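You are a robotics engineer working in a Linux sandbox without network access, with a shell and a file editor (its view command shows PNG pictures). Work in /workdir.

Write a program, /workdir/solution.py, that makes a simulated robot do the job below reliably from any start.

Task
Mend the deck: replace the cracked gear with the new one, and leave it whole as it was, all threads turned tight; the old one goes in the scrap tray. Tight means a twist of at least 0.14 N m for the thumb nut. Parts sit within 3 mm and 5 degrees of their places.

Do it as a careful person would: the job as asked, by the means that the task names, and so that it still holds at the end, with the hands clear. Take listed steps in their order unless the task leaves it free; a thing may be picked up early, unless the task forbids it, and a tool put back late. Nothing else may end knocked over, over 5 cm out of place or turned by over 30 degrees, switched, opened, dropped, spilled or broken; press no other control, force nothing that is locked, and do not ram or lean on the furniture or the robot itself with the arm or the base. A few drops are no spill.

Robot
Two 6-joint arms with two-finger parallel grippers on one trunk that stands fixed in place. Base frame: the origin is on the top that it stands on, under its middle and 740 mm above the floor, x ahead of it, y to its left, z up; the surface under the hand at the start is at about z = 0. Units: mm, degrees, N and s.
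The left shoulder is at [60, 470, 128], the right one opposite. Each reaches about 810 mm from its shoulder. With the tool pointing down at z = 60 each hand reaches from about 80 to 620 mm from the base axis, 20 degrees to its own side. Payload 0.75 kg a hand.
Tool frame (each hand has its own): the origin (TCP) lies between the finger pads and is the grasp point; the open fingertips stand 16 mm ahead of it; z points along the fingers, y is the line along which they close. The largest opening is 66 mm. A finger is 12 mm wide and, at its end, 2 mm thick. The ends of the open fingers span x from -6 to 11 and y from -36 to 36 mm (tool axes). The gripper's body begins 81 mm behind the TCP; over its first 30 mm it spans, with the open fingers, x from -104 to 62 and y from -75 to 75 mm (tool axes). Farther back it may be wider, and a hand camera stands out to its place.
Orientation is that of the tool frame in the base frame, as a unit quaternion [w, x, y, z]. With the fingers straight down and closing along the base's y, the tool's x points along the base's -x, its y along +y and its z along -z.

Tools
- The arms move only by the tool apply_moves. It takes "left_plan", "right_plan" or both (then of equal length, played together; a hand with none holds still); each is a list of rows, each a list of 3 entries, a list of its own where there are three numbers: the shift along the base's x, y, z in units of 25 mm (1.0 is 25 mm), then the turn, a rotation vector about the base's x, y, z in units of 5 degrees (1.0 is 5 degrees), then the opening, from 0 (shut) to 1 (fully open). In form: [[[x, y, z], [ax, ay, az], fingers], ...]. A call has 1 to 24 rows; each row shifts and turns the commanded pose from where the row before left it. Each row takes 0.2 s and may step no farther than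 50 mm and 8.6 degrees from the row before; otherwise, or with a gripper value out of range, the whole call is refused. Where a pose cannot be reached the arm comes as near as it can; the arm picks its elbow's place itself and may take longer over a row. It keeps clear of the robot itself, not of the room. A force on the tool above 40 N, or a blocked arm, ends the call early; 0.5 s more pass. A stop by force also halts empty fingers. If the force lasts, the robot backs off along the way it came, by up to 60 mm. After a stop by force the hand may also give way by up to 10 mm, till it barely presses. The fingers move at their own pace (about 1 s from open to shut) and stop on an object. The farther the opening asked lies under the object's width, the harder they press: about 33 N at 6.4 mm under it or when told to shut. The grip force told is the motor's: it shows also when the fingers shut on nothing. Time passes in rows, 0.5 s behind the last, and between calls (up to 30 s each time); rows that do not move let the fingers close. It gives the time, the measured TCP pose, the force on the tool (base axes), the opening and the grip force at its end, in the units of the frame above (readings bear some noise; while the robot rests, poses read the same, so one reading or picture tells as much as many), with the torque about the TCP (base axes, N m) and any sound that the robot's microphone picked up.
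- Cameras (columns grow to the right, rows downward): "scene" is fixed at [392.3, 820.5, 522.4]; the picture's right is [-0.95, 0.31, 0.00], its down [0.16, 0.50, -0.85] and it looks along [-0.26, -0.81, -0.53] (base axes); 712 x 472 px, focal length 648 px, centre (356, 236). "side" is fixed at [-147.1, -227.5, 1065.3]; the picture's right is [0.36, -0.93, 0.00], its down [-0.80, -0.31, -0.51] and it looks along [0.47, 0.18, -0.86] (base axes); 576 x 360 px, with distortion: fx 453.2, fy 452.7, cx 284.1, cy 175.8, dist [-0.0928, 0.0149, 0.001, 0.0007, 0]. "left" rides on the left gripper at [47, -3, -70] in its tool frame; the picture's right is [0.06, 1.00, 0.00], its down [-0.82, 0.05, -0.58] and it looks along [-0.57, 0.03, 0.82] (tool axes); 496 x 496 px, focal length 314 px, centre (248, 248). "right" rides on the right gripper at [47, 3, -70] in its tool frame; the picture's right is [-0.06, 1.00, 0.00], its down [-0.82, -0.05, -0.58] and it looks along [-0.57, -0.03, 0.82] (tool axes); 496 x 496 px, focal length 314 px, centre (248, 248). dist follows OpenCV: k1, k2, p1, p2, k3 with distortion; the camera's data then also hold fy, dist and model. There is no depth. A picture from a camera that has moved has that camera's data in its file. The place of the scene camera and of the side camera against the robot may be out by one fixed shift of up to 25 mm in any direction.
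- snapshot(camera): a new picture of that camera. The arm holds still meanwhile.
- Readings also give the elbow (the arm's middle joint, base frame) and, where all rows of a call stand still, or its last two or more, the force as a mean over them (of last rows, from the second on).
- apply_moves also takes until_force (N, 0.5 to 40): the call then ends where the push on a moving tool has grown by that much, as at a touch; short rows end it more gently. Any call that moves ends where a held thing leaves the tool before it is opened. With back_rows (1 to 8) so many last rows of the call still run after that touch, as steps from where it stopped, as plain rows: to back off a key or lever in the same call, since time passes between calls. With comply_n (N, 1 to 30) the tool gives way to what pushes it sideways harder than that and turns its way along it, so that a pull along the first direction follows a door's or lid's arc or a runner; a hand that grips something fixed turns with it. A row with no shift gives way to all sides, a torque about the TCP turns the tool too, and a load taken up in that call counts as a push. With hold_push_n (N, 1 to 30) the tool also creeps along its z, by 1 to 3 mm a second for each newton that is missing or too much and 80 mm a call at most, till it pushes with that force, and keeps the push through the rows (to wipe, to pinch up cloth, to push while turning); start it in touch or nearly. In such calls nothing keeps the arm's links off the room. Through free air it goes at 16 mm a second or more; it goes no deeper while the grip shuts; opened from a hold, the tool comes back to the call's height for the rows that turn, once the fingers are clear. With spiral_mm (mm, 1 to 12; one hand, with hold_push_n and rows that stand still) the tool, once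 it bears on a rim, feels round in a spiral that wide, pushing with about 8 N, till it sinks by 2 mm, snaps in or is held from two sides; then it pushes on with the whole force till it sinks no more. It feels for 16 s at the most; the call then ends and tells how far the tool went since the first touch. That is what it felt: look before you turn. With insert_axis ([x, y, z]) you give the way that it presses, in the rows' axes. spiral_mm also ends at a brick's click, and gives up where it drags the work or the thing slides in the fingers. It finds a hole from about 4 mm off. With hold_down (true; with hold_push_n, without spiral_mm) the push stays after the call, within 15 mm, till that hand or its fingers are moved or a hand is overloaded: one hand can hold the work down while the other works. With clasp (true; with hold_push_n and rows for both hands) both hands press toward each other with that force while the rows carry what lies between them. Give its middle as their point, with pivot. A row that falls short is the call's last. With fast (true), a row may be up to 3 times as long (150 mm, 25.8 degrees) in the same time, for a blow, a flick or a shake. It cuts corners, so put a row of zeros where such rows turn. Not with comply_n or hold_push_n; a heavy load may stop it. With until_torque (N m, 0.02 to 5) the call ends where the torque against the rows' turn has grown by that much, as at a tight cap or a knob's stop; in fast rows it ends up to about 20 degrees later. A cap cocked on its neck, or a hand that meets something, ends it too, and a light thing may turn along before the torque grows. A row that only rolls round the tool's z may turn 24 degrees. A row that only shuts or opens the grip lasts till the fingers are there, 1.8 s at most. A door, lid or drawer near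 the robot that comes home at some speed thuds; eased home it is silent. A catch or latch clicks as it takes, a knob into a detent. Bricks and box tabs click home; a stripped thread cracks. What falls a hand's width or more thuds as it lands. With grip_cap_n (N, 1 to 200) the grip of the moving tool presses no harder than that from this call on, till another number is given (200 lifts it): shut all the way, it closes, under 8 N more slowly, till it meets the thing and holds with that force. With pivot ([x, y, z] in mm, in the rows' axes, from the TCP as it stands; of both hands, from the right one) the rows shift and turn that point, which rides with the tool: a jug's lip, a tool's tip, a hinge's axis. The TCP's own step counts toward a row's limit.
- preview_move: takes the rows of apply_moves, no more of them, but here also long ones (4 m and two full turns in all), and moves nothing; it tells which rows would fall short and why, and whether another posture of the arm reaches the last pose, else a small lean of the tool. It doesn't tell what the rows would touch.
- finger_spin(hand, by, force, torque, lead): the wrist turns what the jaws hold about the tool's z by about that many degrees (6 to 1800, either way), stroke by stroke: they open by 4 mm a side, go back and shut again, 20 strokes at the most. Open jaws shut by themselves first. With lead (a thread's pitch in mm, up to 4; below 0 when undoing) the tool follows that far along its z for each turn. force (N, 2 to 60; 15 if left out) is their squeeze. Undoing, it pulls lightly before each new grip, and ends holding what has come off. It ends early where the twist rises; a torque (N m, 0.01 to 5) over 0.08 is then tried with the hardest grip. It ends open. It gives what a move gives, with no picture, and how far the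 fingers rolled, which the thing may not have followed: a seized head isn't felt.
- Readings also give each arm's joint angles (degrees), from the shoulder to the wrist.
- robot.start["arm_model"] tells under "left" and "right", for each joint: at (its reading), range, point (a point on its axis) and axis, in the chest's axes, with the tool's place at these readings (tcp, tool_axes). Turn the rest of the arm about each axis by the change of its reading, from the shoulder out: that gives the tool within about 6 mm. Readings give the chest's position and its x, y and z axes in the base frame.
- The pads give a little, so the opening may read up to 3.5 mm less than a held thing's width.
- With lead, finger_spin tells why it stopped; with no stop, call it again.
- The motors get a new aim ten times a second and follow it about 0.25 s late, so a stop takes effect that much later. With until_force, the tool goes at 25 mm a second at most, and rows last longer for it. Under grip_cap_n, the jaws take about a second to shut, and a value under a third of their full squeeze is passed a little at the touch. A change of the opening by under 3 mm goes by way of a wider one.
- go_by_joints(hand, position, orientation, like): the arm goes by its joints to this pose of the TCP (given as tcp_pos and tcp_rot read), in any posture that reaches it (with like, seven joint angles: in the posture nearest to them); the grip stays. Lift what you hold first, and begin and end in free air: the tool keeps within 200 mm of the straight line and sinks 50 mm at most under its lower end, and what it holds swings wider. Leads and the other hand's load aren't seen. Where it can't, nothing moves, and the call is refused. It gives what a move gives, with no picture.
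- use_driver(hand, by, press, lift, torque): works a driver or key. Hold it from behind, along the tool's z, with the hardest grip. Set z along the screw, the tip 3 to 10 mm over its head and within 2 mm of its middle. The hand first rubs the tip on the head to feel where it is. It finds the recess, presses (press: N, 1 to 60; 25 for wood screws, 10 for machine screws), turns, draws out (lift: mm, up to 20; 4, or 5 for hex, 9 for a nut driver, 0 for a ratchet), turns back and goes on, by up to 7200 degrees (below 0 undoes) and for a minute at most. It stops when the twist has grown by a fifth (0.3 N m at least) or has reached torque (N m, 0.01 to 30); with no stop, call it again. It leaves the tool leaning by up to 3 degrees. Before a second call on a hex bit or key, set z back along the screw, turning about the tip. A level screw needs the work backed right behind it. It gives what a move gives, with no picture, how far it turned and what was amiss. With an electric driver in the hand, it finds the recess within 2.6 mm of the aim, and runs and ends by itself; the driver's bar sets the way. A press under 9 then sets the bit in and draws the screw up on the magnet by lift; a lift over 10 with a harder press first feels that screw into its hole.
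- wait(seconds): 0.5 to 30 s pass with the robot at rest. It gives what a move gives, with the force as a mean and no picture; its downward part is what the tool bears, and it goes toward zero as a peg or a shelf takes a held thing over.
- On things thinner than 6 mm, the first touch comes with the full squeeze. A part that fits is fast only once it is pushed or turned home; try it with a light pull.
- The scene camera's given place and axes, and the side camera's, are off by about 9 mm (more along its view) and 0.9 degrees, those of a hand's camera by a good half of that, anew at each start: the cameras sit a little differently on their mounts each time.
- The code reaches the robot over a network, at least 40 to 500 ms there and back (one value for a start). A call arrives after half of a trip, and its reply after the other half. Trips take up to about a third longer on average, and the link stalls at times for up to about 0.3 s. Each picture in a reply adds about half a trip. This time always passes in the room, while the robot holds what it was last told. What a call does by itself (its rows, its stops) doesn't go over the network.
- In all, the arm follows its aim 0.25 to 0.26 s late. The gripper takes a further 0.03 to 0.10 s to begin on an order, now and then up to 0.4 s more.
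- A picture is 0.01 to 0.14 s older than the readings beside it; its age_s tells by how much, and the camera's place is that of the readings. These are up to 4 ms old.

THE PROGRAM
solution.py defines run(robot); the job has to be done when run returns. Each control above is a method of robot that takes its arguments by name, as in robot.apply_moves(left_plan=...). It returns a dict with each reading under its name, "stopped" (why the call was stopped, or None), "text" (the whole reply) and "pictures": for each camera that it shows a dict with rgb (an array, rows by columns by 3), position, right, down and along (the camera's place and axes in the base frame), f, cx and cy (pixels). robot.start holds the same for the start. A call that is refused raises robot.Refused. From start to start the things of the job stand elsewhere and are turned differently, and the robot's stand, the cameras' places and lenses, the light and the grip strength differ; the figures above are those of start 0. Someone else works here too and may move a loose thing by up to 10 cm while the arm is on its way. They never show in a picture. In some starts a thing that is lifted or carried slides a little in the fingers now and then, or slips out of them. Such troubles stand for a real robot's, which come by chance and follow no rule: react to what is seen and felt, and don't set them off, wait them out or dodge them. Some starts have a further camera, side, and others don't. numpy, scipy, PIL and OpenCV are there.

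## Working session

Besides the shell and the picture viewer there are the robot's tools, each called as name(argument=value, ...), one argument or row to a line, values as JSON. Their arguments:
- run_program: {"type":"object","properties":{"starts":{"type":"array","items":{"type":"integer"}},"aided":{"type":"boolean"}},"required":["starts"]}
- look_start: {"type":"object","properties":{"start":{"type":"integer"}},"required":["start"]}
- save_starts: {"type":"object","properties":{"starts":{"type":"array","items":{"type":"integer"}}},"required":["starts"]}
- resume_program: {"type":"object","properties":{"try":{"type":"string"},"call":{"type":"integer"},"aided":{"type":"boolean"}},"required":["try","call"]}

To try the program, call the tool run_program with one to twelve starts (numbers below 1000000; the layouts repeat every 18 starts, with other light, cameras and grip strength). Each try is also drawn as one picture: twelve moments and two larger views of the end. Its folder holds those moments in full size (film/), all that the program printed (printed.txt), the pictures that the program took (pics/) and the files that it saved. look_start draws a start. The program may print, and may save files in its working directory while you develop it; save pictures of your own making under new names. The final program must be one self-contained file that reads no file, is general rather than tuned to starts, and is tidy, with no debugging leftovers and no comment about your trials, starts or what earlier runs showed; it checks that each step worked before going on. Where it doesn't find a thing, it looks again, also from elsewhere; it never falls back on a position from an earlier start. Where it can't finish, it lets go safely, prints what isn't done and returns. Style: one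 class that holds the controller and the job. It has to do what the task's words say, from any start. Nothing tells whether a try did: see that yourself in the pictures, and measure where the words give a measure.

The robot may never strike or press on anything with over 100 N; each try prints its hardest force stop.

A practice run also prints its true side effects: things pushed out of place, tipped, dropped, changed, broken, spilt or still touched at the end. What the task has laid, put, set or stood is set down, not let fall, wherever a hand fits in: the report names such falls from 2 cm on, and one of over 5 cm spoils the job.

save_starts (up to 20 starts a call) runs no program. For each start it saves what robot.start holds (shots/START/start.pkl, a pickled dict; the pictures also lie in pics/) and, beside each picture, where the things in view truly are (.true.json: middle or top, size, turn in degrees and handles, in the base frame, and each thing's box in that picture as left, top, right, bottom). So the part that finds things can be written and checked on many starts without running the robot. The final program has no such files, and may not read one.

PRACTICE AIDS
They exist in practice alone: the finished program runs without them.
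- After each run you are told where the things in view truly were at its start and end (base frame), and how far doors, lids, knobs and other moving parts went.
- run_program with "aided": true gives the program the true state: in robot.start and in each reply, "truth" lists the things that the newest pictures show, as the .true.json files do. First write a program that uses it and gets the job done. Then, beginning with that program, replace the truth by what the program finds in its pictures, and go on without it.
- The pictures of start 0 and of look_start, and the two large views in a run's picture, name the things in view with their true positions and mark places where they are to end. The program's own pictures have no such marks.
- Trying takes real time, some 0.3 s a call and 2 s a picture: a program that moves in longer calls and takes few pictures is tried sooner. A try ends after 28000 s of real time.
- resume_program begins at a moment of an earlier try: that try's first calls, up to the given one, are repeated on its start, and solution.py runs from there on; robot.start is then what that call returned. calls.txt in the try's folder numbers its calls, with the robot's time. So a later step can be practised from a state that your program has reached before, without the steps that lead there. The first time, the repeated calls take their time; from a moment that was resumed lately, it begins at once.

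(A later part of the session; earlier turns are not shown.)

View /workdir/pics/m_scene0.png

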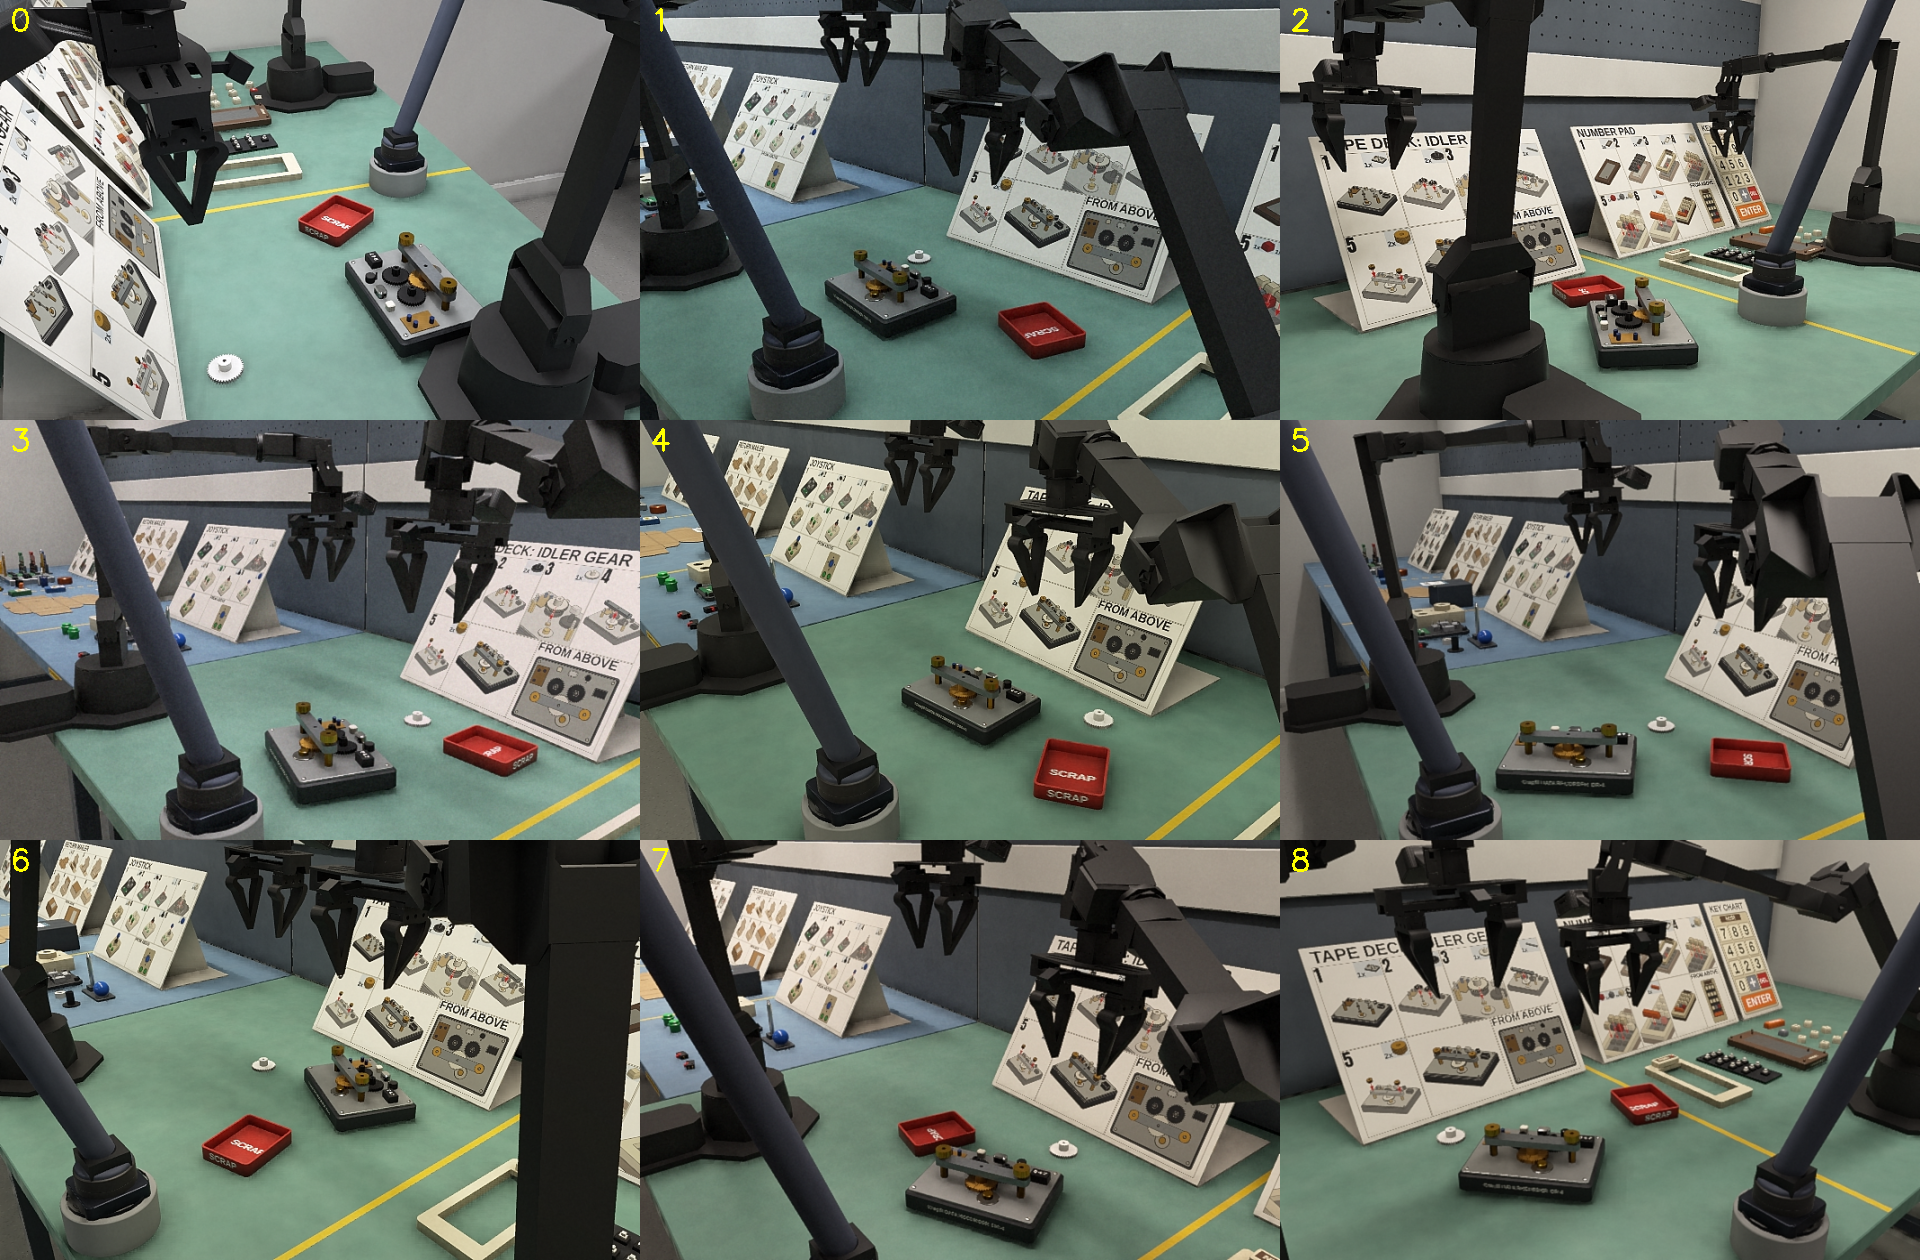

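View /workdir/pics/m_side1.png

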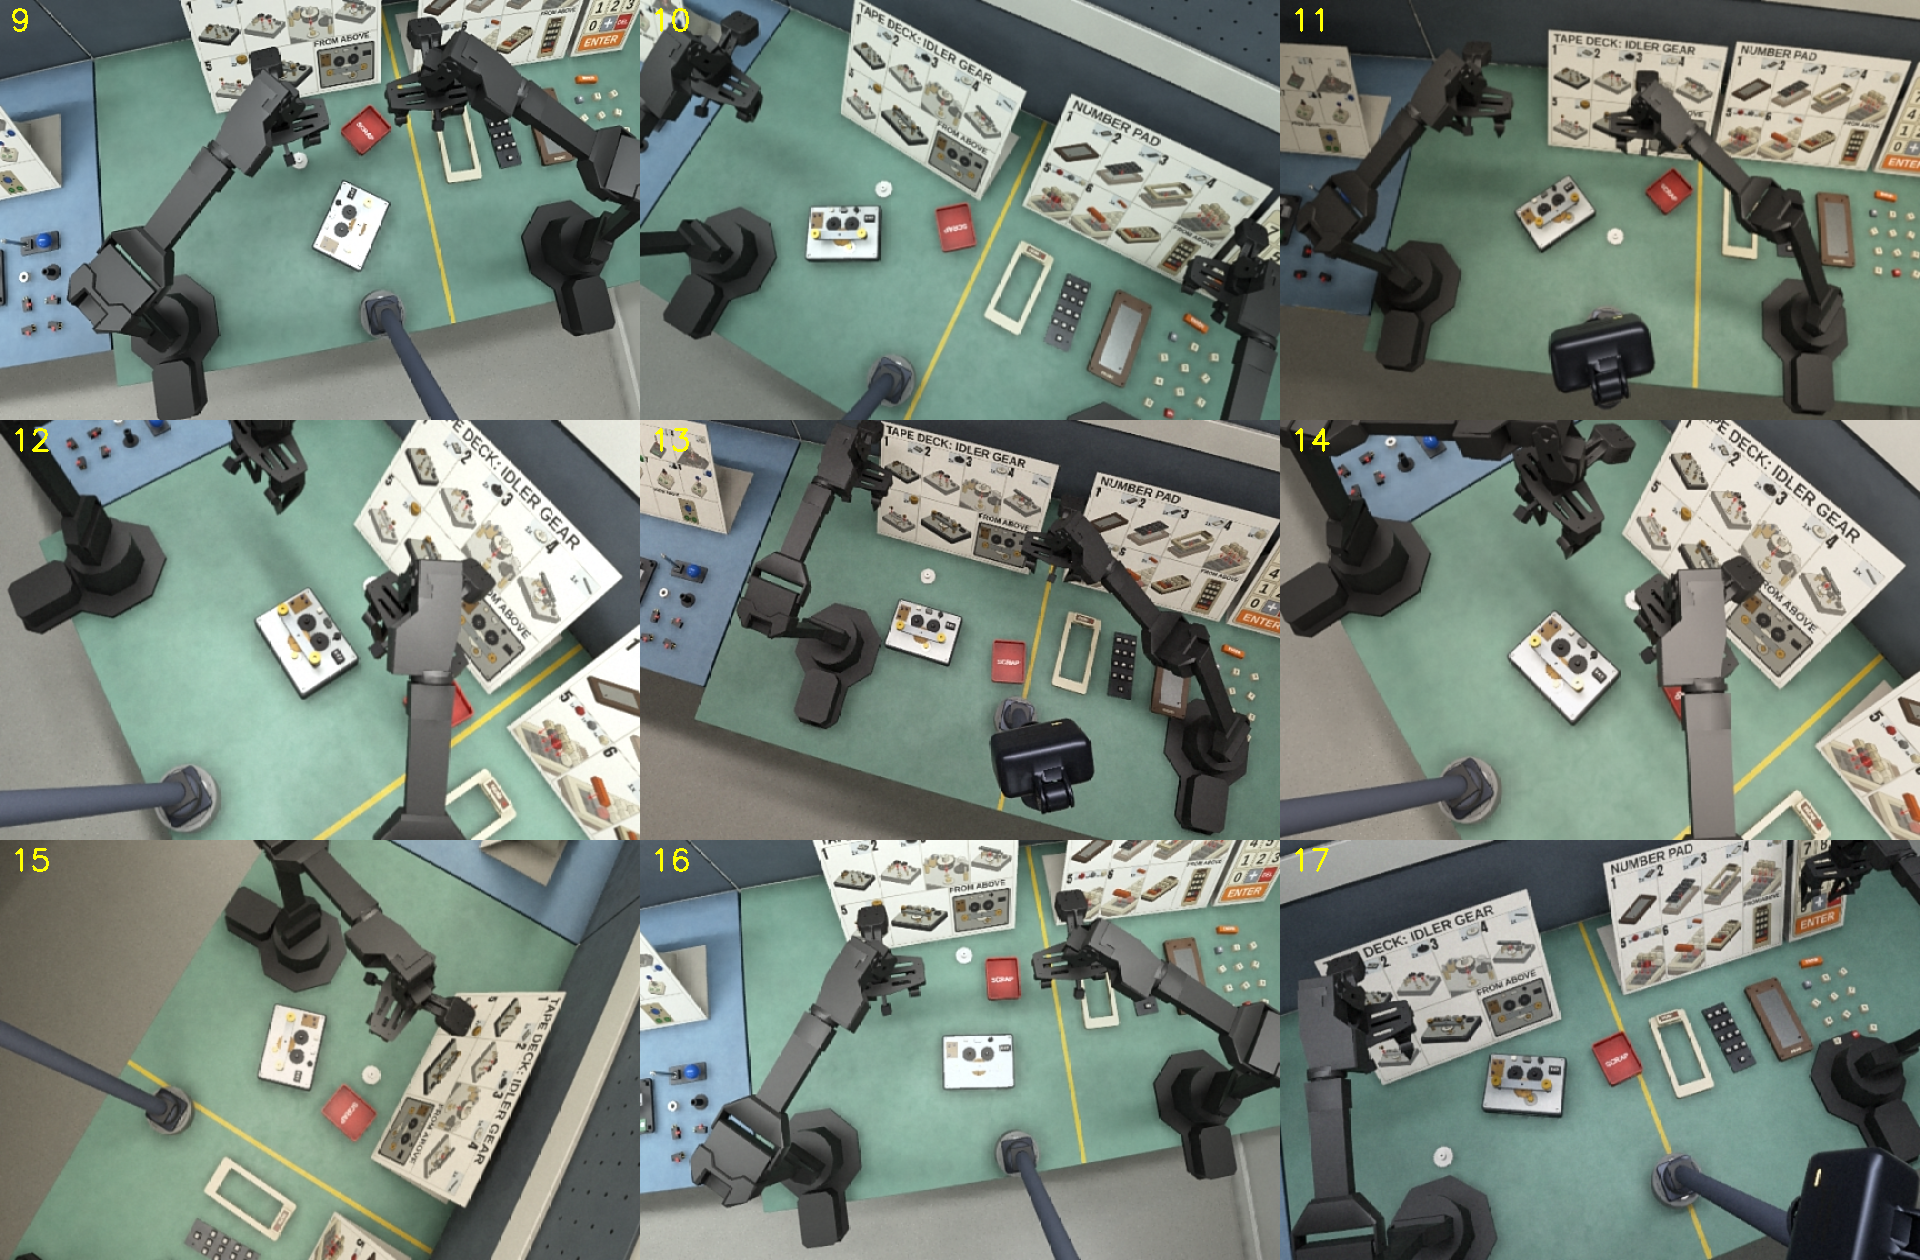

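```bash
cd /workdir; cat > solution.py <<'E'
import numpy as np, time, pickle
from scipy.spatial.transform import Rotation as Rot
def q2R(q): return Rot.from_quat([q[1],q[2],q[3],q[0]]).as_matrix()
def down(yaw,pitch=0):
    return Rot.from_euler('z',yaw,degrees=True).as_matrix()@Rot.from_euler('y',pitch,degrees=True).as_matrix()@np.diag([-1.,1,-1])
def run(robot):
    r=robot.start
    print(r.get('truth'))
    T={t['name']:t for t in r['truth']['things']} if isinstance(r['truth'],dict) else {t['name']:t for t in r['truth']}
    st={'p':np.array(r['left_tcp_pos']),'R':q2R(r['left_tcp_rot']),'g':1.0}
    def go(p,R,g=None,step=25,show=False):
        if g is not None: st['g']=g
        d=np.array(p)-st['p']; w=Rot.from_matrix(R@st['R'].T).as_rotvec(degrees=True)
        n=int(max(1,np.ceil(np.linalg.norm(d)/step),np.ceil(np.linalg.norm(w)/6)))
        rows=[[list(d/n/25),list(w/n/5),st['g']]]*n
        r=robot.apply_moves(left_plan=rows)
        st['p']=np.array(p,float); st['R']=R
        e=Rot.from_matrix(q2R(r['left_tcp_rot'])@R.T).as_rotvec(degrees=True)
        print('t',r['time'],'cmd',np.round(p,1),'err',np.round(np.array(r['left_tcp_pos'])-p,1),np.round(e,1),'F',r['left_wrist_force'],r['left_wrist_torque'],r['stopped'],list(r['pictures']),r['left_joint angles'])
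        if show: print(r['text']); print(r.keys())
        return r
    c=np.array(T['cracked gear']['centre']); yaw=T['tape deck']['yaw']+90
    go([300,200,260],down(0,-25),show=True)
    r=robot.snapshot(camera='left'); print(r['text']); print(r.keys())
    go([380,130,200],down(0,-25))
    r=robot.snapshot(camera='left')
    go([c[0],c[1],200],down(yaw,20))
    r=robot.snapshot(camera='left')
    for z in (150,120,100):
        go([c[0],c[1],z],down(yaw))
        r=robot.snapshot(camera='left')
    print(r.get('truth'))
    go([c[0],c[1],100],down(yaw),g=0.5)
    r=robot.snapshot(camera='left')
    go([c[0],c[1],100],down(yaw),g=0.0)
    r=robot.snapshot(camera='left')
    r=robot.snapshot(camera='scene')
    go([c[0],c[1],100],down(yaw),g=1.0)
    go([c[0],c[1],100],down(yaw+90))
    r=robot.snapshot(camera='left')
    go([c[0],c[1],100],down(yaw-90))
    r=robot.snapshot(camera='left')
    for i in range(6): go([c[0]+i,c[1],100],down(yaw-90))
    for i in range(6): go([c[0]+5-i,c[1],100],down(yaw-90))
    for i in range(6): go([c[0],c[1]+i,100],down(yaw-90))
    for i in range(6): go([c[0],c[1]+5-i,100],down(yaw-90))
    for i in range(6): go([c[0],c[1],100+i],down(yaw-90))
    for i in range(6): go([c[0],c[1],105-i],down(yaw-90))
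    import inspect
    print([a for a in dir(robot) if not a.startswith('_')])
E
```

```text
(no output)
```

run_program(
  starts=[4],
  aided=true,
)

```text
start 4: the program crashed; ended at 28 s after 21 calls; force stops 0; side effects: none; picture: runs/003_start4/film.png
truly, at the start (base frame, mm): tape deck middle [262.0, 115.0, 34.0], turned -84.0 degrees; reel hub middle [276.0, 138.0, 41.0], turned -84.0 degrees; reel hub middle [281.0, 96.0, 41.0], turned -84.0 degrees; gear middle [380.0, -28.0, 8.0], turned -33.0 degrees; gear bridge middle [249.0, 113.0, 55.0], turned -84.0 degrees; thumb nut middle [243.0, 165.0, 65.0], turned -84.0 degrees; thumb nut middle [254.0, 62.0, 65.0], turned -84.0 degrees; cracked gear middle [249.0, 113.0, 41.0], turned -84.0 degrees; scrap tray top [251.0, -90.0, 4.0], turned -57.0 degrees; scrap tray middle [251.0, -90.0, 10.0], turned -57.0 degrees; leaflet middle [544.0, 139.0, 133.0], turned -91.0 degrees; top frame middle [296.0, -315.0, 13.0], turned -92.0 degrees
truly, at the end (base frame, mm): tape deck middle [262.0, 115.0, 34.0], turned -84.0 degrees; reel hub middle [276.0, 138.0, 41.0], turned -84.0 degrees; reel hub middle [281.0, 96.0, 41.0], turned -84.0 degrees; gear middle [380.0, -28.0, 8.0], turned -33.0 degrees; gear bridge middle [249.0, 113.0, 55.0], turned -84.0 degrees; thumb nut middle [243.0, 165.0, 65.0], turned -84.0 degrees; thumb nut middle [254.0, 62.0, 65.0], turned -84.0 degrees; cracked gear middle [249.0, 113.0, 41.0], turned -84.0 degrees; scrap tray top [251.0, -90.0, 4.0], turned -57.0 degrees; scrap tray middle [251.0, -90.0, 10.0], turned -57.0 degrees; leaflet middle [544.0, 139.0, 133.0], turned -91.0 degrees; top frame middle [296.0, -315.0, 13.0], turned -92.0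 degrees
': [33.0, 49.0]}, {'name': 'gear', 'centre': [380.0, -28.0, 8.0], 'size': [39.0, 39.0, 16.0], 'yaw': -33.0, 'tilt': 0, 'foot_top_z': [0.0, 16.0]}, {'name': 'gear bridge', 'centre': [249.0, 113.0, 55.0], 'size': [122.0, 18.0, 9.0], 'yaw': -84.0, 'tilt': 0, 'foot_top_z': [50.0, 59.0]}, {'name': 'thumb nut', 'centre': [243.0, 165.0, 65.0], 'size': [20.0, 20.0, 12.0], 'yaw': -84.0, 'tilt': 0, 'foot_top_z': [59.0, 71.0]}, {'name': 'thumb nut', 'centre': [254.0, 62.0, 65.0], 'size': [20.0, 20.0, 12.0], 'yaw': -84.0, 'tilt': 0, 'foot_top_z': [59.0, 71.0]}, {'name': 'cracked gear', 'centre': [249.0, 113.0, 41.0], 'size': [39.0, 39.0, 16.0], 'yaw': -84.0, 'tilt': 0, 'foot_top_z': [33.0, 49.0]}, {'name': 'scrap tray', 'top': [251.0, -90.0, 4.0], 'size': [70.0, 90.0], 'yaw': -57.0}, {'name': 'scrap tray', 'centre': [251.0, -90.0, 10.0], 'size': [80.0, 100.0, 20.0], 'yaw': -57.0, 'tilt': 0, 'foot_top_z': [0.0, 20.0]}, {'name': 'leaflet', 'centre': [544.0, 139.0, 133.0], 'size': [420.0, 193.0, 265.0], 'yaw': -91.0, 'tilt': 0, 'foot_top_z': [0.0, 265.0]}, {'name': 'top frame', 'centre': [296.0, -315.0, 13.0], 'size': [86.0, 188.0, 25.0], 'yaw': -92.0, 'tilt': 0, 'foot_top_z': [0.0, 25.0]}]
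t 16.6 cmd [249. 113. 100.] err [-2.7  0.8  1.5] [-0.2 -0.5 -0.2] F [0.1, 0.1, 0.6] [0.05, 0.07, -0.01] None [] [62.6, 12.1, 0.0, 99.0, -0.3, 68.6, 68.4]
t 18.9 cmd [249. 113. 100.] err [-2.7  1.1  0.7] [ 0.  -0.5 -0.2] F [-0.2, 0.3, 0.8] [0.0, 0.03, -0.01] None [] [62.6, 12.1, 0.0, 99.1, -0.4, 68.6, 68.6]
t 22.2 cmd [249. 113. 100.] err [-3.2  1.2  0. ] [ 0.  -0.5 -0. ] F [0.0, -0.7, 1.3] [0.06, 0.04, -0.04] None [] [62.6, 12.2, 0.0, 99.1, -0.3, 68.6, 68.7]
t 26.4 cmd [249. 113. 100.] err [-2.5  3.6 -0.9] [ 1.6 -0.2 -0.3] F [-0.5, 1.3, 0.0] [0.07, 0.01, -0.04] None [] [62.5, 12.8, 0.0, 98.5, -0.9, 70.0, 158.5]
Traceback (most recent call last):
  File "solution.py", line 41, in run
    go([c[0],c[1],100],down(yaw-90))
    ~~^^^^^^^^^^^^^^^^^^^^^^^^^^^^^^
  File "solution.py", line 16, in go
    r=robot.apply_moves(left_plan=rows)
Refused: the rows must be a list of 1 to 24 entries
```

```bash
cd /workdir/runs/003_start4; ls . pics film; cut -c1-260 printed.txt | head -90; cat calls.txt | cut -c1-150
```

```text
.:
calls.txt
film
film.png
pics
printed.txt
solution.py

film:
00_0s.png
01_8s.png
02_8s.png
03_13s.png
04_13s.png
05_19s.png
06_19s.png
07_20s.png
08_20s.png
09_26s.png
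10_26s.png
11_28s.png

pics:
000_left.json
000_left.png
000_right.json
000_right.png
000_scene.json
000_scene.png
000_side.json
000_side.png
002_left.json
002_left.png
004_left.json
004_left.png
007_left.json
007_left.png
009_left.json
009_left.png
011_left.json
011_left.png
014_left.json
014_left.png
016_left.json
016_left.png
019_left.json
019_left.png
020_scene.json
020_scene.png
024_left.json
024_left.png
[{'name': 'tape deck', 'centre': [262.0, 115.0, 34.0], 'size': [170.0, 124.0, 67.0], 'yaw': -84.0, 'tilt': 0, 'foot_top_z': [0.0, 67.0]}, {'name': 'reel hub', 'centre': [276.0, 138.0, 41.0], 'size': [33.0, 33.0, 16.0], 'yaw': -84.0, 'tilt': 0, 'foot_top_z': [3
t 1.8 cmd [300 200 260] err [-0.3  0.5  2.5] [-0.4 -0.1 -0.4] F [1.0, -1.2, 1.7] [0.0, 0.04, 0.01] None [] [59.9, -9.5, 0.0, 97.6, -21.6, 79.0, 61.2]
time: 1.8
left_tcp_pos: [299.7, 200.5, 262.5]
left_tcp_rot: [0.217, 0.003, 0.976, -0.004]
left_wrist_force: [1.0, -1.2, 1.7]
left_wrist_torque: [0.0, 0.04, 0.01]
left_gripper_width: 66.0
left_grasp_force: 0.0
left_joint angles: [59.9, -9.5, 0.0, 97.6, -21.6, 79.0, 61.2]
left_elbow: [65.1, 461.9, 434.1]
right_tcp_pos: [288.7, -7.0, 216.9]
right_tcp_rot: [-0.003, -0.003, 1.0, -0.006]
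right_wrist_force: [1.5, 3.3, 1.7]
right_wrist_torque: [-0.06, 0.0, -0.03]
right_gripper_width: 66.0
right_grasp_force: 0.0
right_joint angles: [63.7, 38.5, 0.0, 33.8, 0.1, 108.5, 63.4]
right_elbow: [163.8, -261.0, 326.0]
left joints allow a turn about the tool's z of: [230.0, -110.0]
chest position: [-0.1, 0.1, 128.2]
chest axes: [[1.0, 0.0, 0.0], [0.0, 1.0, 0.0], [0.0, 0.0, 1.0]]
dict_keys(['stopped', 'text', 'time', 'left_tcp_pos', 'left_tcp_rot', 'left_wrist_force', 'left_wrist_torque', 'left_gripper_width', 'left_grasp_force', 'left_joint angles', 'left_elbow', 'right_tcp_pos', 'right_tcp_rot', 'right_wrist_force', 'right_wrist_torq
taken
dict_keys(['stopped', 'text', 'taken', 'truth', 'pictures'])
t 4.5 cmd [380 130 200] err [-2.5  2.8 -3.6] [ 0.6  0.  -0.5] F [-1.2, 2.3, -1.3] [0.05, -0.01, 0.08] None [] [55.4, 10.5, 0.0, 86.2, -21.8, 70.3, 59.9]
t 7.8 cmd [249. 113. 200.] err [19.7 11.5 -1.1] [ 1.3 -1.3  4.3] F [5.2, 6.4, -1.9] [-0.49, 0.5, 0.56] None [] [51.2, 14.7, 0.0, 78.2, 15.9, 96.9, 62.2]
t 10.2 cmd [249. 113. 150.] err [-2.6 -0.5 -6.3] [ 1.   0.3 -0.4] F [1.9, -2.2, 0.6] [0.06, 0.07, -0.01] None [] [62.5, 10.8, 0.0, 92.3, -0.1, 77.9, 68.1]
t 12.3 cmd [249. 113. 120.] err [-2.7  0.5  2.6] [-0.2 -0.5 -0.4] F [0.0, -0.3, 1.2] [0.07, 0.03, 0.01] None [] [62.5, 10.8, 0.0, 96.5, -0.2, 72.4, 68.2]
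t 14.2 cmd [249. 113. 100.] err [-2.9  0.5  2.2] [-0.2 -0.5 -0.2] F [0.4, 0.2, 1.4] [0.02, 0.05, -0.01] None [] [62.6, 12.0, 0.0, 98.9, -0.3, 68.8, 68.4]
[{'name': 'tape deck', 'centre': [262.0, 115.0, 34.0], 'size': [170.0, 124.0, 67.0], 'yaw': -84.0, 'tilt': 0, 'foot_top_z': [0.0, 67.0]}, {'name': 'reel hub', 'centre': [276.0, 138.0, 41.0], 'size': [33.0, 33.0, 16.0], 'yaw': -84.0, 'tilt': 0, 'foot_top_z': [3
t 16.6 cmd [249. 113. 100.] err [-2.7  0.8  1.5] [-0.2 -0.5 -0.2] F [0.1, 0.1, 0.6] [0.05, 0.07, -0.01] None [] [62.6, 12.1, 0.0, 99.0, -0.3, 68.6, 68.4]
t 18.9 cmd [249. 113. 100.] err [-2.7  1.1  0.7] [ 0.  -0.5 -0.2] F [-0.2, 0.3, 0.8] [0.0, 0.03, -0.01] None [] [62.6, 12.1, 0.0, 99.1, -0.4, 68.6, 68.6]
t 22.2 cmd [249. 113. 100.] err [-3.2  1.2  0. ] [ 0.  -0.5 -0. ] F [0.0, -0.7, 1.3] [0.06, 0.04, -0.04] None [] [62.6, 12.2, 0.0, 99.1, -0.3, 68.6, 68.7]
t 26.4 cmd [249. 113. 100.] err [-2.5  3.6 -0.9] [ 1.6 -0.2 -0.3] F [-0.5, 1.3, 0.0] [0.07, 0.01, -0.04] None [] [62.5, 12.8, 0.0, 98.5, -0.9, 70.0, 158.5]
Traceback (most recent call last):
  File "solution.py", line 41, in run
    go([c[0],c[1],100],down(yaw-90))
    ~~^^^^^^^^^^^^^^^^^^^^^^^^^^^^^^
  File "solution.py", line 16, in go
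    r=robot.apply_moves(left_plan=rows)
Refused: the rows must be a list of 1 to 24 entries
1 1.8 s apply_moves
2 2.2 s snapshot
3 4.5 s apply_moves
4 4.9 s snapshot
5 7.8 s apply_moves
6 8.2 s snapshot
7 10.2 s apply_moves
8 10.7 s snapshot
9 12.3 s apply_moves
10 12.8 s snapshot
11 14.2 s apply_moves
12 14.6 s snapshot
13 16.6 s apply_moves
14 17.1 s snapshot
15 18.9 s apply_moves
16 19.4 s snapshot
17 20.1 s snapshot
18 22.2 s apply_moves
19 26.4 s apply_moves
20 26.9 s snapshot
```

```bash
cd /workdir; cat > mont.py <<'E'
import sys,cv2,numpy as np,os
# usage: mont.py out.png cols scale files...
out,cols,scale=sys.argv[1],int(sys.argv[2]),float(sys.argv[3])
ims=[]
for f in sys.argv[4:]:
    im=cv2.imread(f); im=cv2.resize(im,None,fx=scale,fy=scale,interpolation=cv2.INTER_CUBIC if scale>1 else cv2.INTER_AREA)
    cv2.putText(im,os.path.basename(f)[:-4],(5,18),0,0.55,(0,255,255),2); ims.append(im)
h=max(i.shape[0] for i in ims); w=max(i.shape[1] for i in ims)
ims=[cv2.copyMakeBorder(i,0,h-i.shape[0],0,w-i.shape[1],0) for i in ims]
while len(ims)%cols: ims.append(np.zeros_like(ims[0]))
cv2.imwrite(out,np.vstack([np.hstack(ims[i:i+cols]) for i in range(0,len(ims),cols)]))
E
P=runs/003_start4/pics; python3 mont.py pics/a.png 3 1 $P/0{02,04,07,09,11,14,16,19,24}_left.png
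```

```text
(no output)
```

View /workdir/pics/a.png

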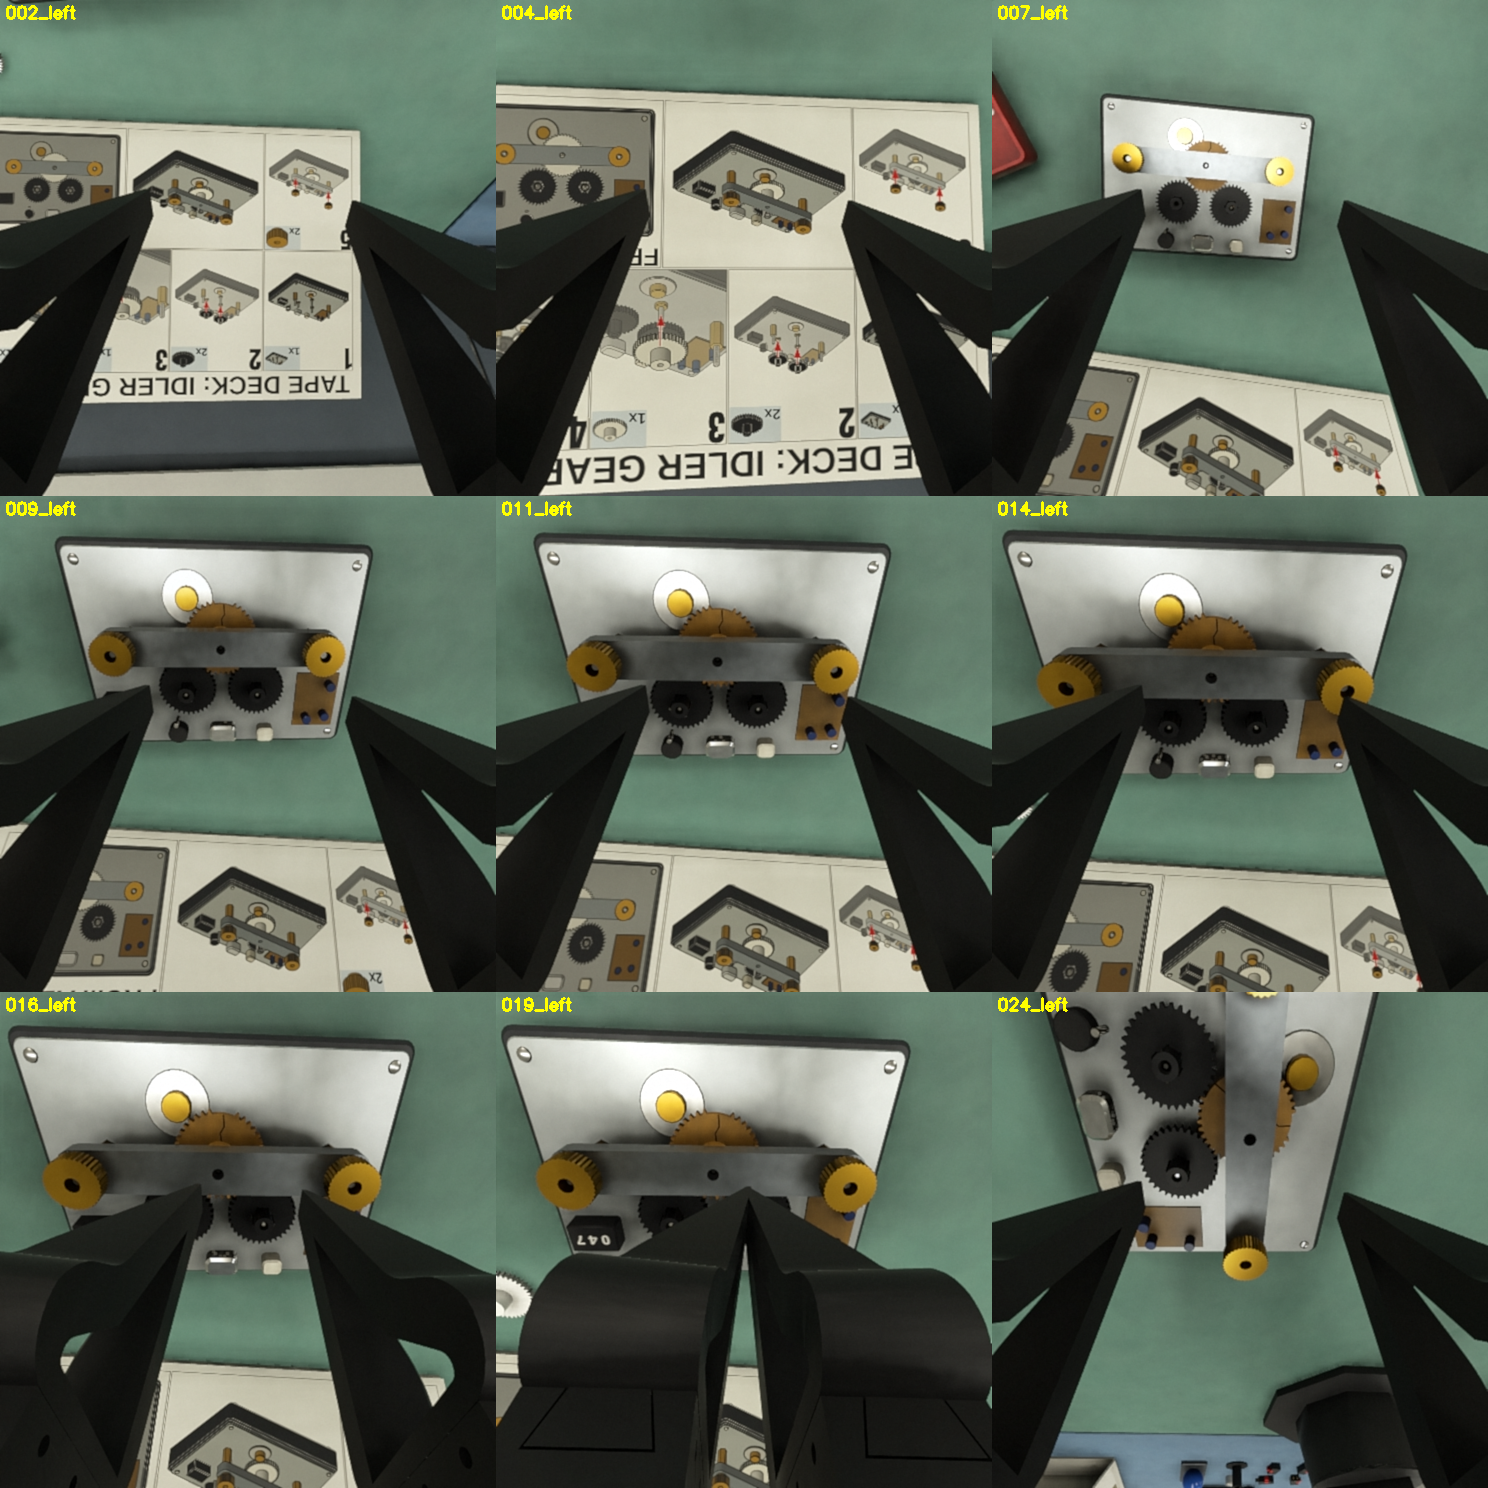

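View /workdir/runs/003_start4/film.png

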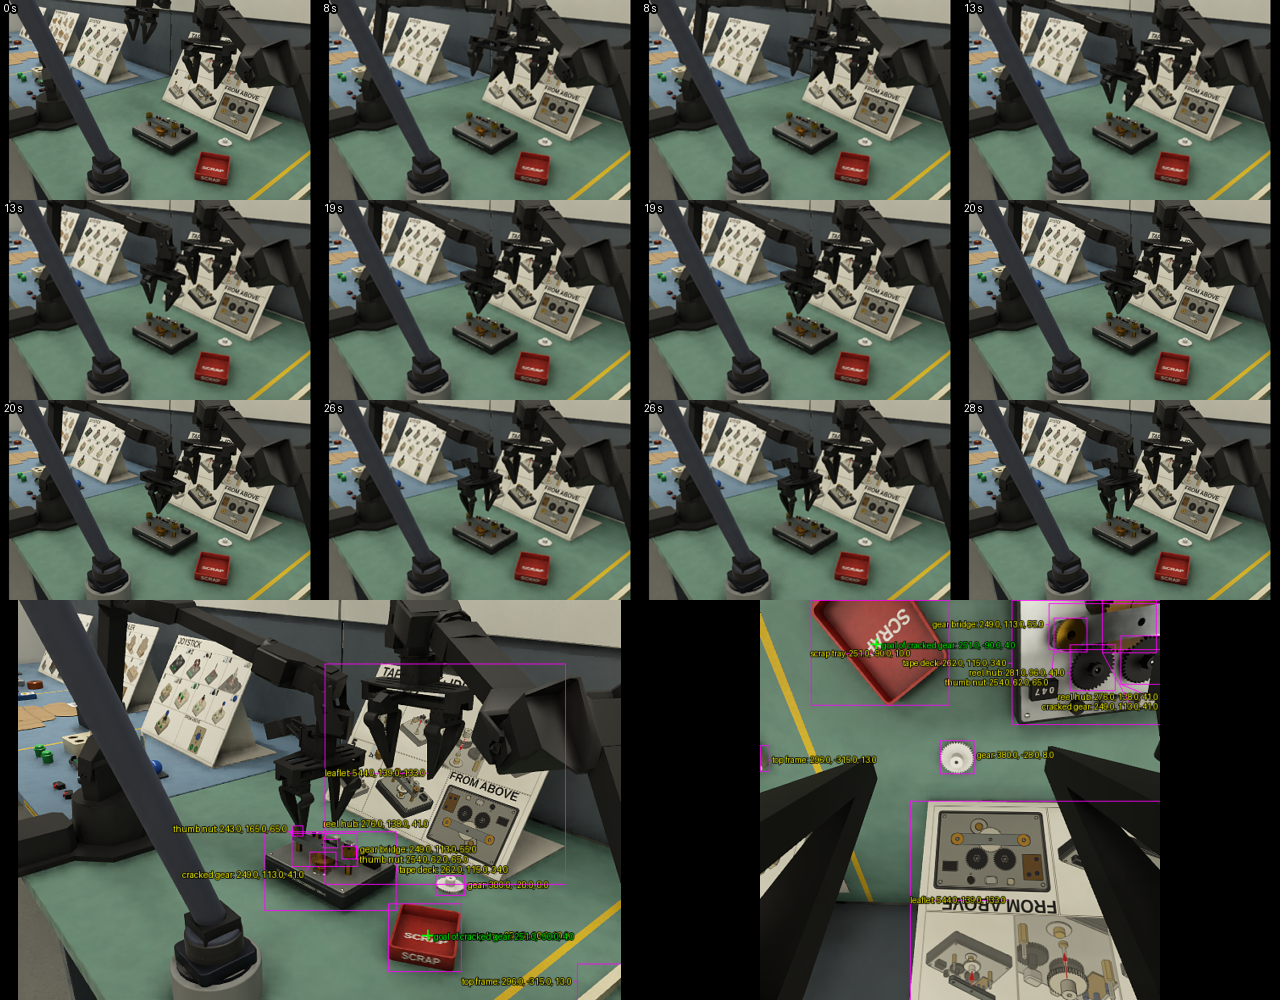

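```bash
cd /workdir; cat > devlib.py <<'E'
import numpy as np, time, pickle
from scipy.spatial.transform import Rotation as Rot
np.set_printoptions(precision=2,suppress=True,linewidth=200)
def q2R(q): return Rot.from_quat([q[1],q[2],q[3],q[0]]).as_matrix()
def down(yaw,pitch=0):
    return Rot.from_euler('z',yaw,degrees=True).as_matrix()@Rot.from_euler('y',pitch,degrees=True).as_matrix()@np.diag([-1.,1,-1])
class Arm:
    def __init__(s,robot,side):
        s.robot=robot; s.side=side; r=s.r=robot.start
        s.p=np.array(r[side+'_tcp_pos']); s.R=q2R(r[side+'_tcp_rot']); s.g=r[side+'_gripper_width']/66 if r[side+'_gripper_width']<65 else 1.0
    def rep(s,tag=''):
        r=s.r;a=s.side
        e=Rot.from_matrix(q2R(r[a+'_tcp_rot'])@s.R.T).as_rotvec(degrees=True)
        print(tag,a[0],'t',r['time'],'cmd',np.round(s.p,1),'err',np.round(np.array(r[a+'_tcp_pos'])-s.p,1),np.round(e,1),'F',r[a+'_wrist_force'],r[a+'_wrist_torque'],'w',r[a+'_gripper_width'],r[a+'_grasp_force'],r['stopped'])
    def go(s,p=None,R=None,g=None,step=25,tail=0,quiet=False,**kw):
        if g is not None: s.g=g
        p=s.p if p is None else np.array(p,float); R=s.R if R is None else R
        d=p-s.p; w=Rot.from_matrix(R@s.R.T).as_rotvec(degrees=True)
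        n=int(max(1,np.ceil(np.linalg.norm(d)/step),np.ceil(np.linalg.norm(w)/8)))
        rows=[[list(d/n/25),list(w/n/5),s.g]]*n+[[[0,0,0],[0,0,0],s.g]]*tail
        for i in range(0,len(rows),24):
            s.r=s.robot.apply_moves(**{s.side+'_plan':rows[i:i+24]},**kw)
            if s.r['stopped']: break
        s.p=p; s.R=R
        if not quiet: s.rep()
        return s.r
    def snap(s):
        return s.robot.snapshot(camera=s.side)
E
cat > solution.py <<'E'
import sys; sys.path.insert(0,'/workdir')
from devlib import *
def run(robot):
    T={t['name']:t for t in robot.start['truth']}
    L=Arm(robot,'left'); Rr=Arm(robot,'right')
    Rr.go([300,-300,280],down(0))
    c=np.array(T['cracked gear']['centre']); yaw=T['tape deck']['yaw']+90
    # leaflet
    for y in (240,130,30):
        L.go([370,y,150],down(0,-25),g=1); L.snap()
    L.go([c[0],c[1],160],down(yaw))
    # side views of deck
    L.go([c[0]-50,c[1],90],down(yaw,-35)); L.snap()
    L.go([c[0]-70,c[1],45],down(yaw,-45)); L.snap()
    L.go([c[0]-70,c[1]+50,45],down(yaw,-45)); L.snap()
    L.go([c[0]-50,c[1],130],down(yaw,-20))
    L.go([c[0],c[1],100],down(yaw))
    for ax in range(3):
        e=np.eye(3)[ax]
        for i in range(7): L.go(L.p+e)
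        for i in range(7): L.go(L.p-e)
    for i in range(4):
        L.r=robot.wait(seconds=2); L.rep('wait')
    g=np.array(T['gear']['centre'])
    L.go([g[0],g[1],130],down(0))
    L.go([g[0],g[1],40],down(0)); L.snap()
    L.go([g[0]-10,g[1],30],down(0,-35)); L.snap()
    print([a for a in dir(robot) if not a.startswith('_')])
    import os; print(os.getcwd(), os.listdir('.'))
E
```

```text
(no output)
```

run_program(
  starts=[4],
  aided=true,
)

```text
start 4: the program ran to its end; ended at 93 s after 67 calls; force stops 0; side effects: td gear is still touched; picture: runs/004_start4/film.png
truly, at the start (base frame, mm): tape deck middle [262.0, 115.0, 34.0], turned -84.0 degrees; reel hub middle [276.0, 138.0, 41.0], turned -84.0 degrees; reel hub middle [281.0, 96.0, 41.0], turned -84.0 degrees; gear middle [380.0, -28.0, 8.0], turned -33.0 degrees; gear bridge middle [249.0, 113.0, 55.0], turned -84.0 degrees; thumb nut middle [243.0, 165.0, 65.0], turned -84.0 degrees; thumb nut middle [254.0, 62.0, 65.0], turned -84.0 degrees; cracked gear middle [249.0, 113.0, 41.0], turned -84.0 degrees; scrap tray top [251.0, -90.0, 4.0], turned -57.0 degrees; scrap tray middle [251.0, -90.0, 10.0], turned -57.0 degrees; leaflet middle [544.0, 139.0, 133.0], turned -91.0 degrees; top frame middle [296.0, -315.0, 13.0], turned -92.0 degrees
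truly, at the end (base frame, mm): tape deck middle [263.0, 115.0, 34.0], turned -84.0 degrees; reel hub middle [276.0, 138.0, 41.0], turned -84.0 degrees; reel hub middle [281.0, 96.0, 41.0], turned -84.0 degrees; gear middle [385.0, -27.0, 8.0], turned -29.0 degrees; gear bridge middle [249.0, 113.0, 55.0], turned -84.0 degrees; thumb nut middle [243.0, 165.0, 65.0], turned -84.0 degrees; thumb nut middle [254.0, 62.0, 65.0], turned -84.0 degrees; cracked gear middle [249.0, 113.0, 41.0], turned -84.0 degrees; scrap tray top [251.0, -90.0, 4.0], turned -57.0 degrees; scrap tray middle [251.0, -90.0, 10.0], turned -57.0 degrees; leaflet middle [544.0, 139.0, 133.0], turned -91.0 degrees; top frame middle [296.0, -315.0, 13.0], turned -92.0 degrees; switch board middle [296.0, -435.0, 6.0], turned -87.0 degrees; leaflet middle [565.0, -455.0, 133.0], turned -90.0 degrees; keypad case middle [296.0, -560.0, 13.0], turned -90.0 degrees
1] w 66.0 0.1 None
 l t 60.6 cmd [249. 113. 103.] err [-1.6  3.7 -3. ] [ 0.5 -0.3  0.1] F [-1.4, 2.2, -0.7] [-0.09, -0.04, -0.01] w 66.0 0.0 None
 l t 61.8 cmd [249. 113. 104.] err [-1.8  4.  -3.7] [ 0.5 -0.2  0.1] F [0.0, 0.6, -0.9] [-0.07, -0.01, 0.02] w 66.0 0.1 None
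 l t 63.0 cmd [249. 113. 105.] err [-1.8  4.  -4.5] [ 0.5 -0.2  0.1] F [-0.8, 1.7, -0.4] [-0.05, 0.01, -0.02] w 66.0 0.1 None
 l t 64.2 cmd [249. 113. 106.] err [-2.2  4.3 -5. ] [ 0.6 -0.2  0.1] F [-0.7, 1.2, -0.4] [-0.09, -0.02, 0.0] w 66.0 0.1 None
 l t 65.4 cmd [249. 113. 107.] err [-2.2  4.3 -5.7] [ 0.6 -0.2  0.1] F [-0.5, 1.3, -1.2] [-0.04, -0.11, -0.02] w 66.0 0.1 None
 l t 66.5 cmd [249. 113. 106.] err [-1.9  4.  -4.4] [ 0.6 -0.2  0.1] F [-1.4, 0.6, -0.5] [-0.06, -0.03, 0.01] w 66.0 0.1 None
 l t 67.7 cmd [249. 113. 105.] err [-1.9  3.7 -3.3] [ 0.6 -0.2  0.1] F [-0.3, 2.0, -0.5] [0.05, 0.01, -0.03] w 66.0 0.0 None
 l t 68.8 cmd [249. 113. 104.] err [-1.8  3.5 -2.1] [ 0.5 -0.2  0.1] F [-0.9, 1.0, -0.2] [0.01, 0.03, -0.02] w 66.0 0.1 None
 l t 70.0 cmd [249. 113. 103.] err [-1.5  3.  -0.9] [ 0.5 -0.3  0.1] F [0.0, 1.2, -0.4] [0.08, 0.03, -0.01] w 66.0 0.0 None
 l t 71.2 cmd [249. 113. 102.] err [-1.1  2.6 -0.1] [ 0.2 -0.3  0.1] F [0.5, 0.3, -0.7] [0.05, 0.04, -0.01] w 66.0 0.0 None
 l t 72.3 cmd [249. 113. 101.] err [-1.   1.8  0.9] [ 0.  -0.5  0.1] F [0.4, -0.7, 1.2] [0.07, -0.01, -0.02] w 66.0 0.1 None
 l t 73.5 cmd [249. 113. 100.] err [-1.   1.8  1.7] [ 0.  -0.5  0.1] F [0.1, -0.3, -0.2] [0.06, 0.04, 0.02] w 66.0 0.2 None
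wait l t 76.5 cmd [249. 113. 100.] err [-1.1  1.8  1.4] [ 0.1 -0.5  0.1] F [0.0, 0.3, 0.9] [0.1, 0.02, 0.03] w 66.0 0.1 None
wait l t 79.4 cmd [249. 113. 100.] err [-1.   1.9  1.2] [ 0.1 -0.5  0.1] F [0.7, 0.8, 1.2] [0.06, 0.07, 0.04] w 66.0 0.0 None
wait l t 82.4 cmd [249. 113. 100.] err [-1.1  2.   0.9] [ 0.1 -0.5  0.1] F [0.0, 0.1, 0.9] [0.08, 0.06, 0.01] w 66.0 0.0 None
wait l t 85.3 cmd [249. 113. 100.] err [-1.1  2.   0.7] [ 0.1 -0.5  0.1] F [0.4, -0.4, 1.5] [0.04, 0.03, 0.01] w 66.0 0.0 None
 l t 88.0 cmd [380. -28. 130.] err [-14.6  14.2  -7.7] [0.5 0.  0.6] F [-1.1, 0.4, 0.5] [-0.02, -0.01, -0.02] w 66.0 0.0 None
 l t 89.7 cmd [380. -28.  40.] err [-14.3  15.5 -15.8] [0.8 0.2 0.5] F [3.0, -5.7, 2.0] [-0.01, -0.02, 0.03] w 66.0 0.1 None
 l t 92.5 cmd [370. -28.  30.] err [-18.3  10.1  -2. ] [-0.7 -0.5 -0.4] F [-0.4, -2.9, 8.2] [-0.19, 0.07, -0.01] w 65.9 0.2 None
['Refused', 'start']
/workdir/runs/004_start4 ['.link', 'solution.py', 'printed.txt', 'pics']
```

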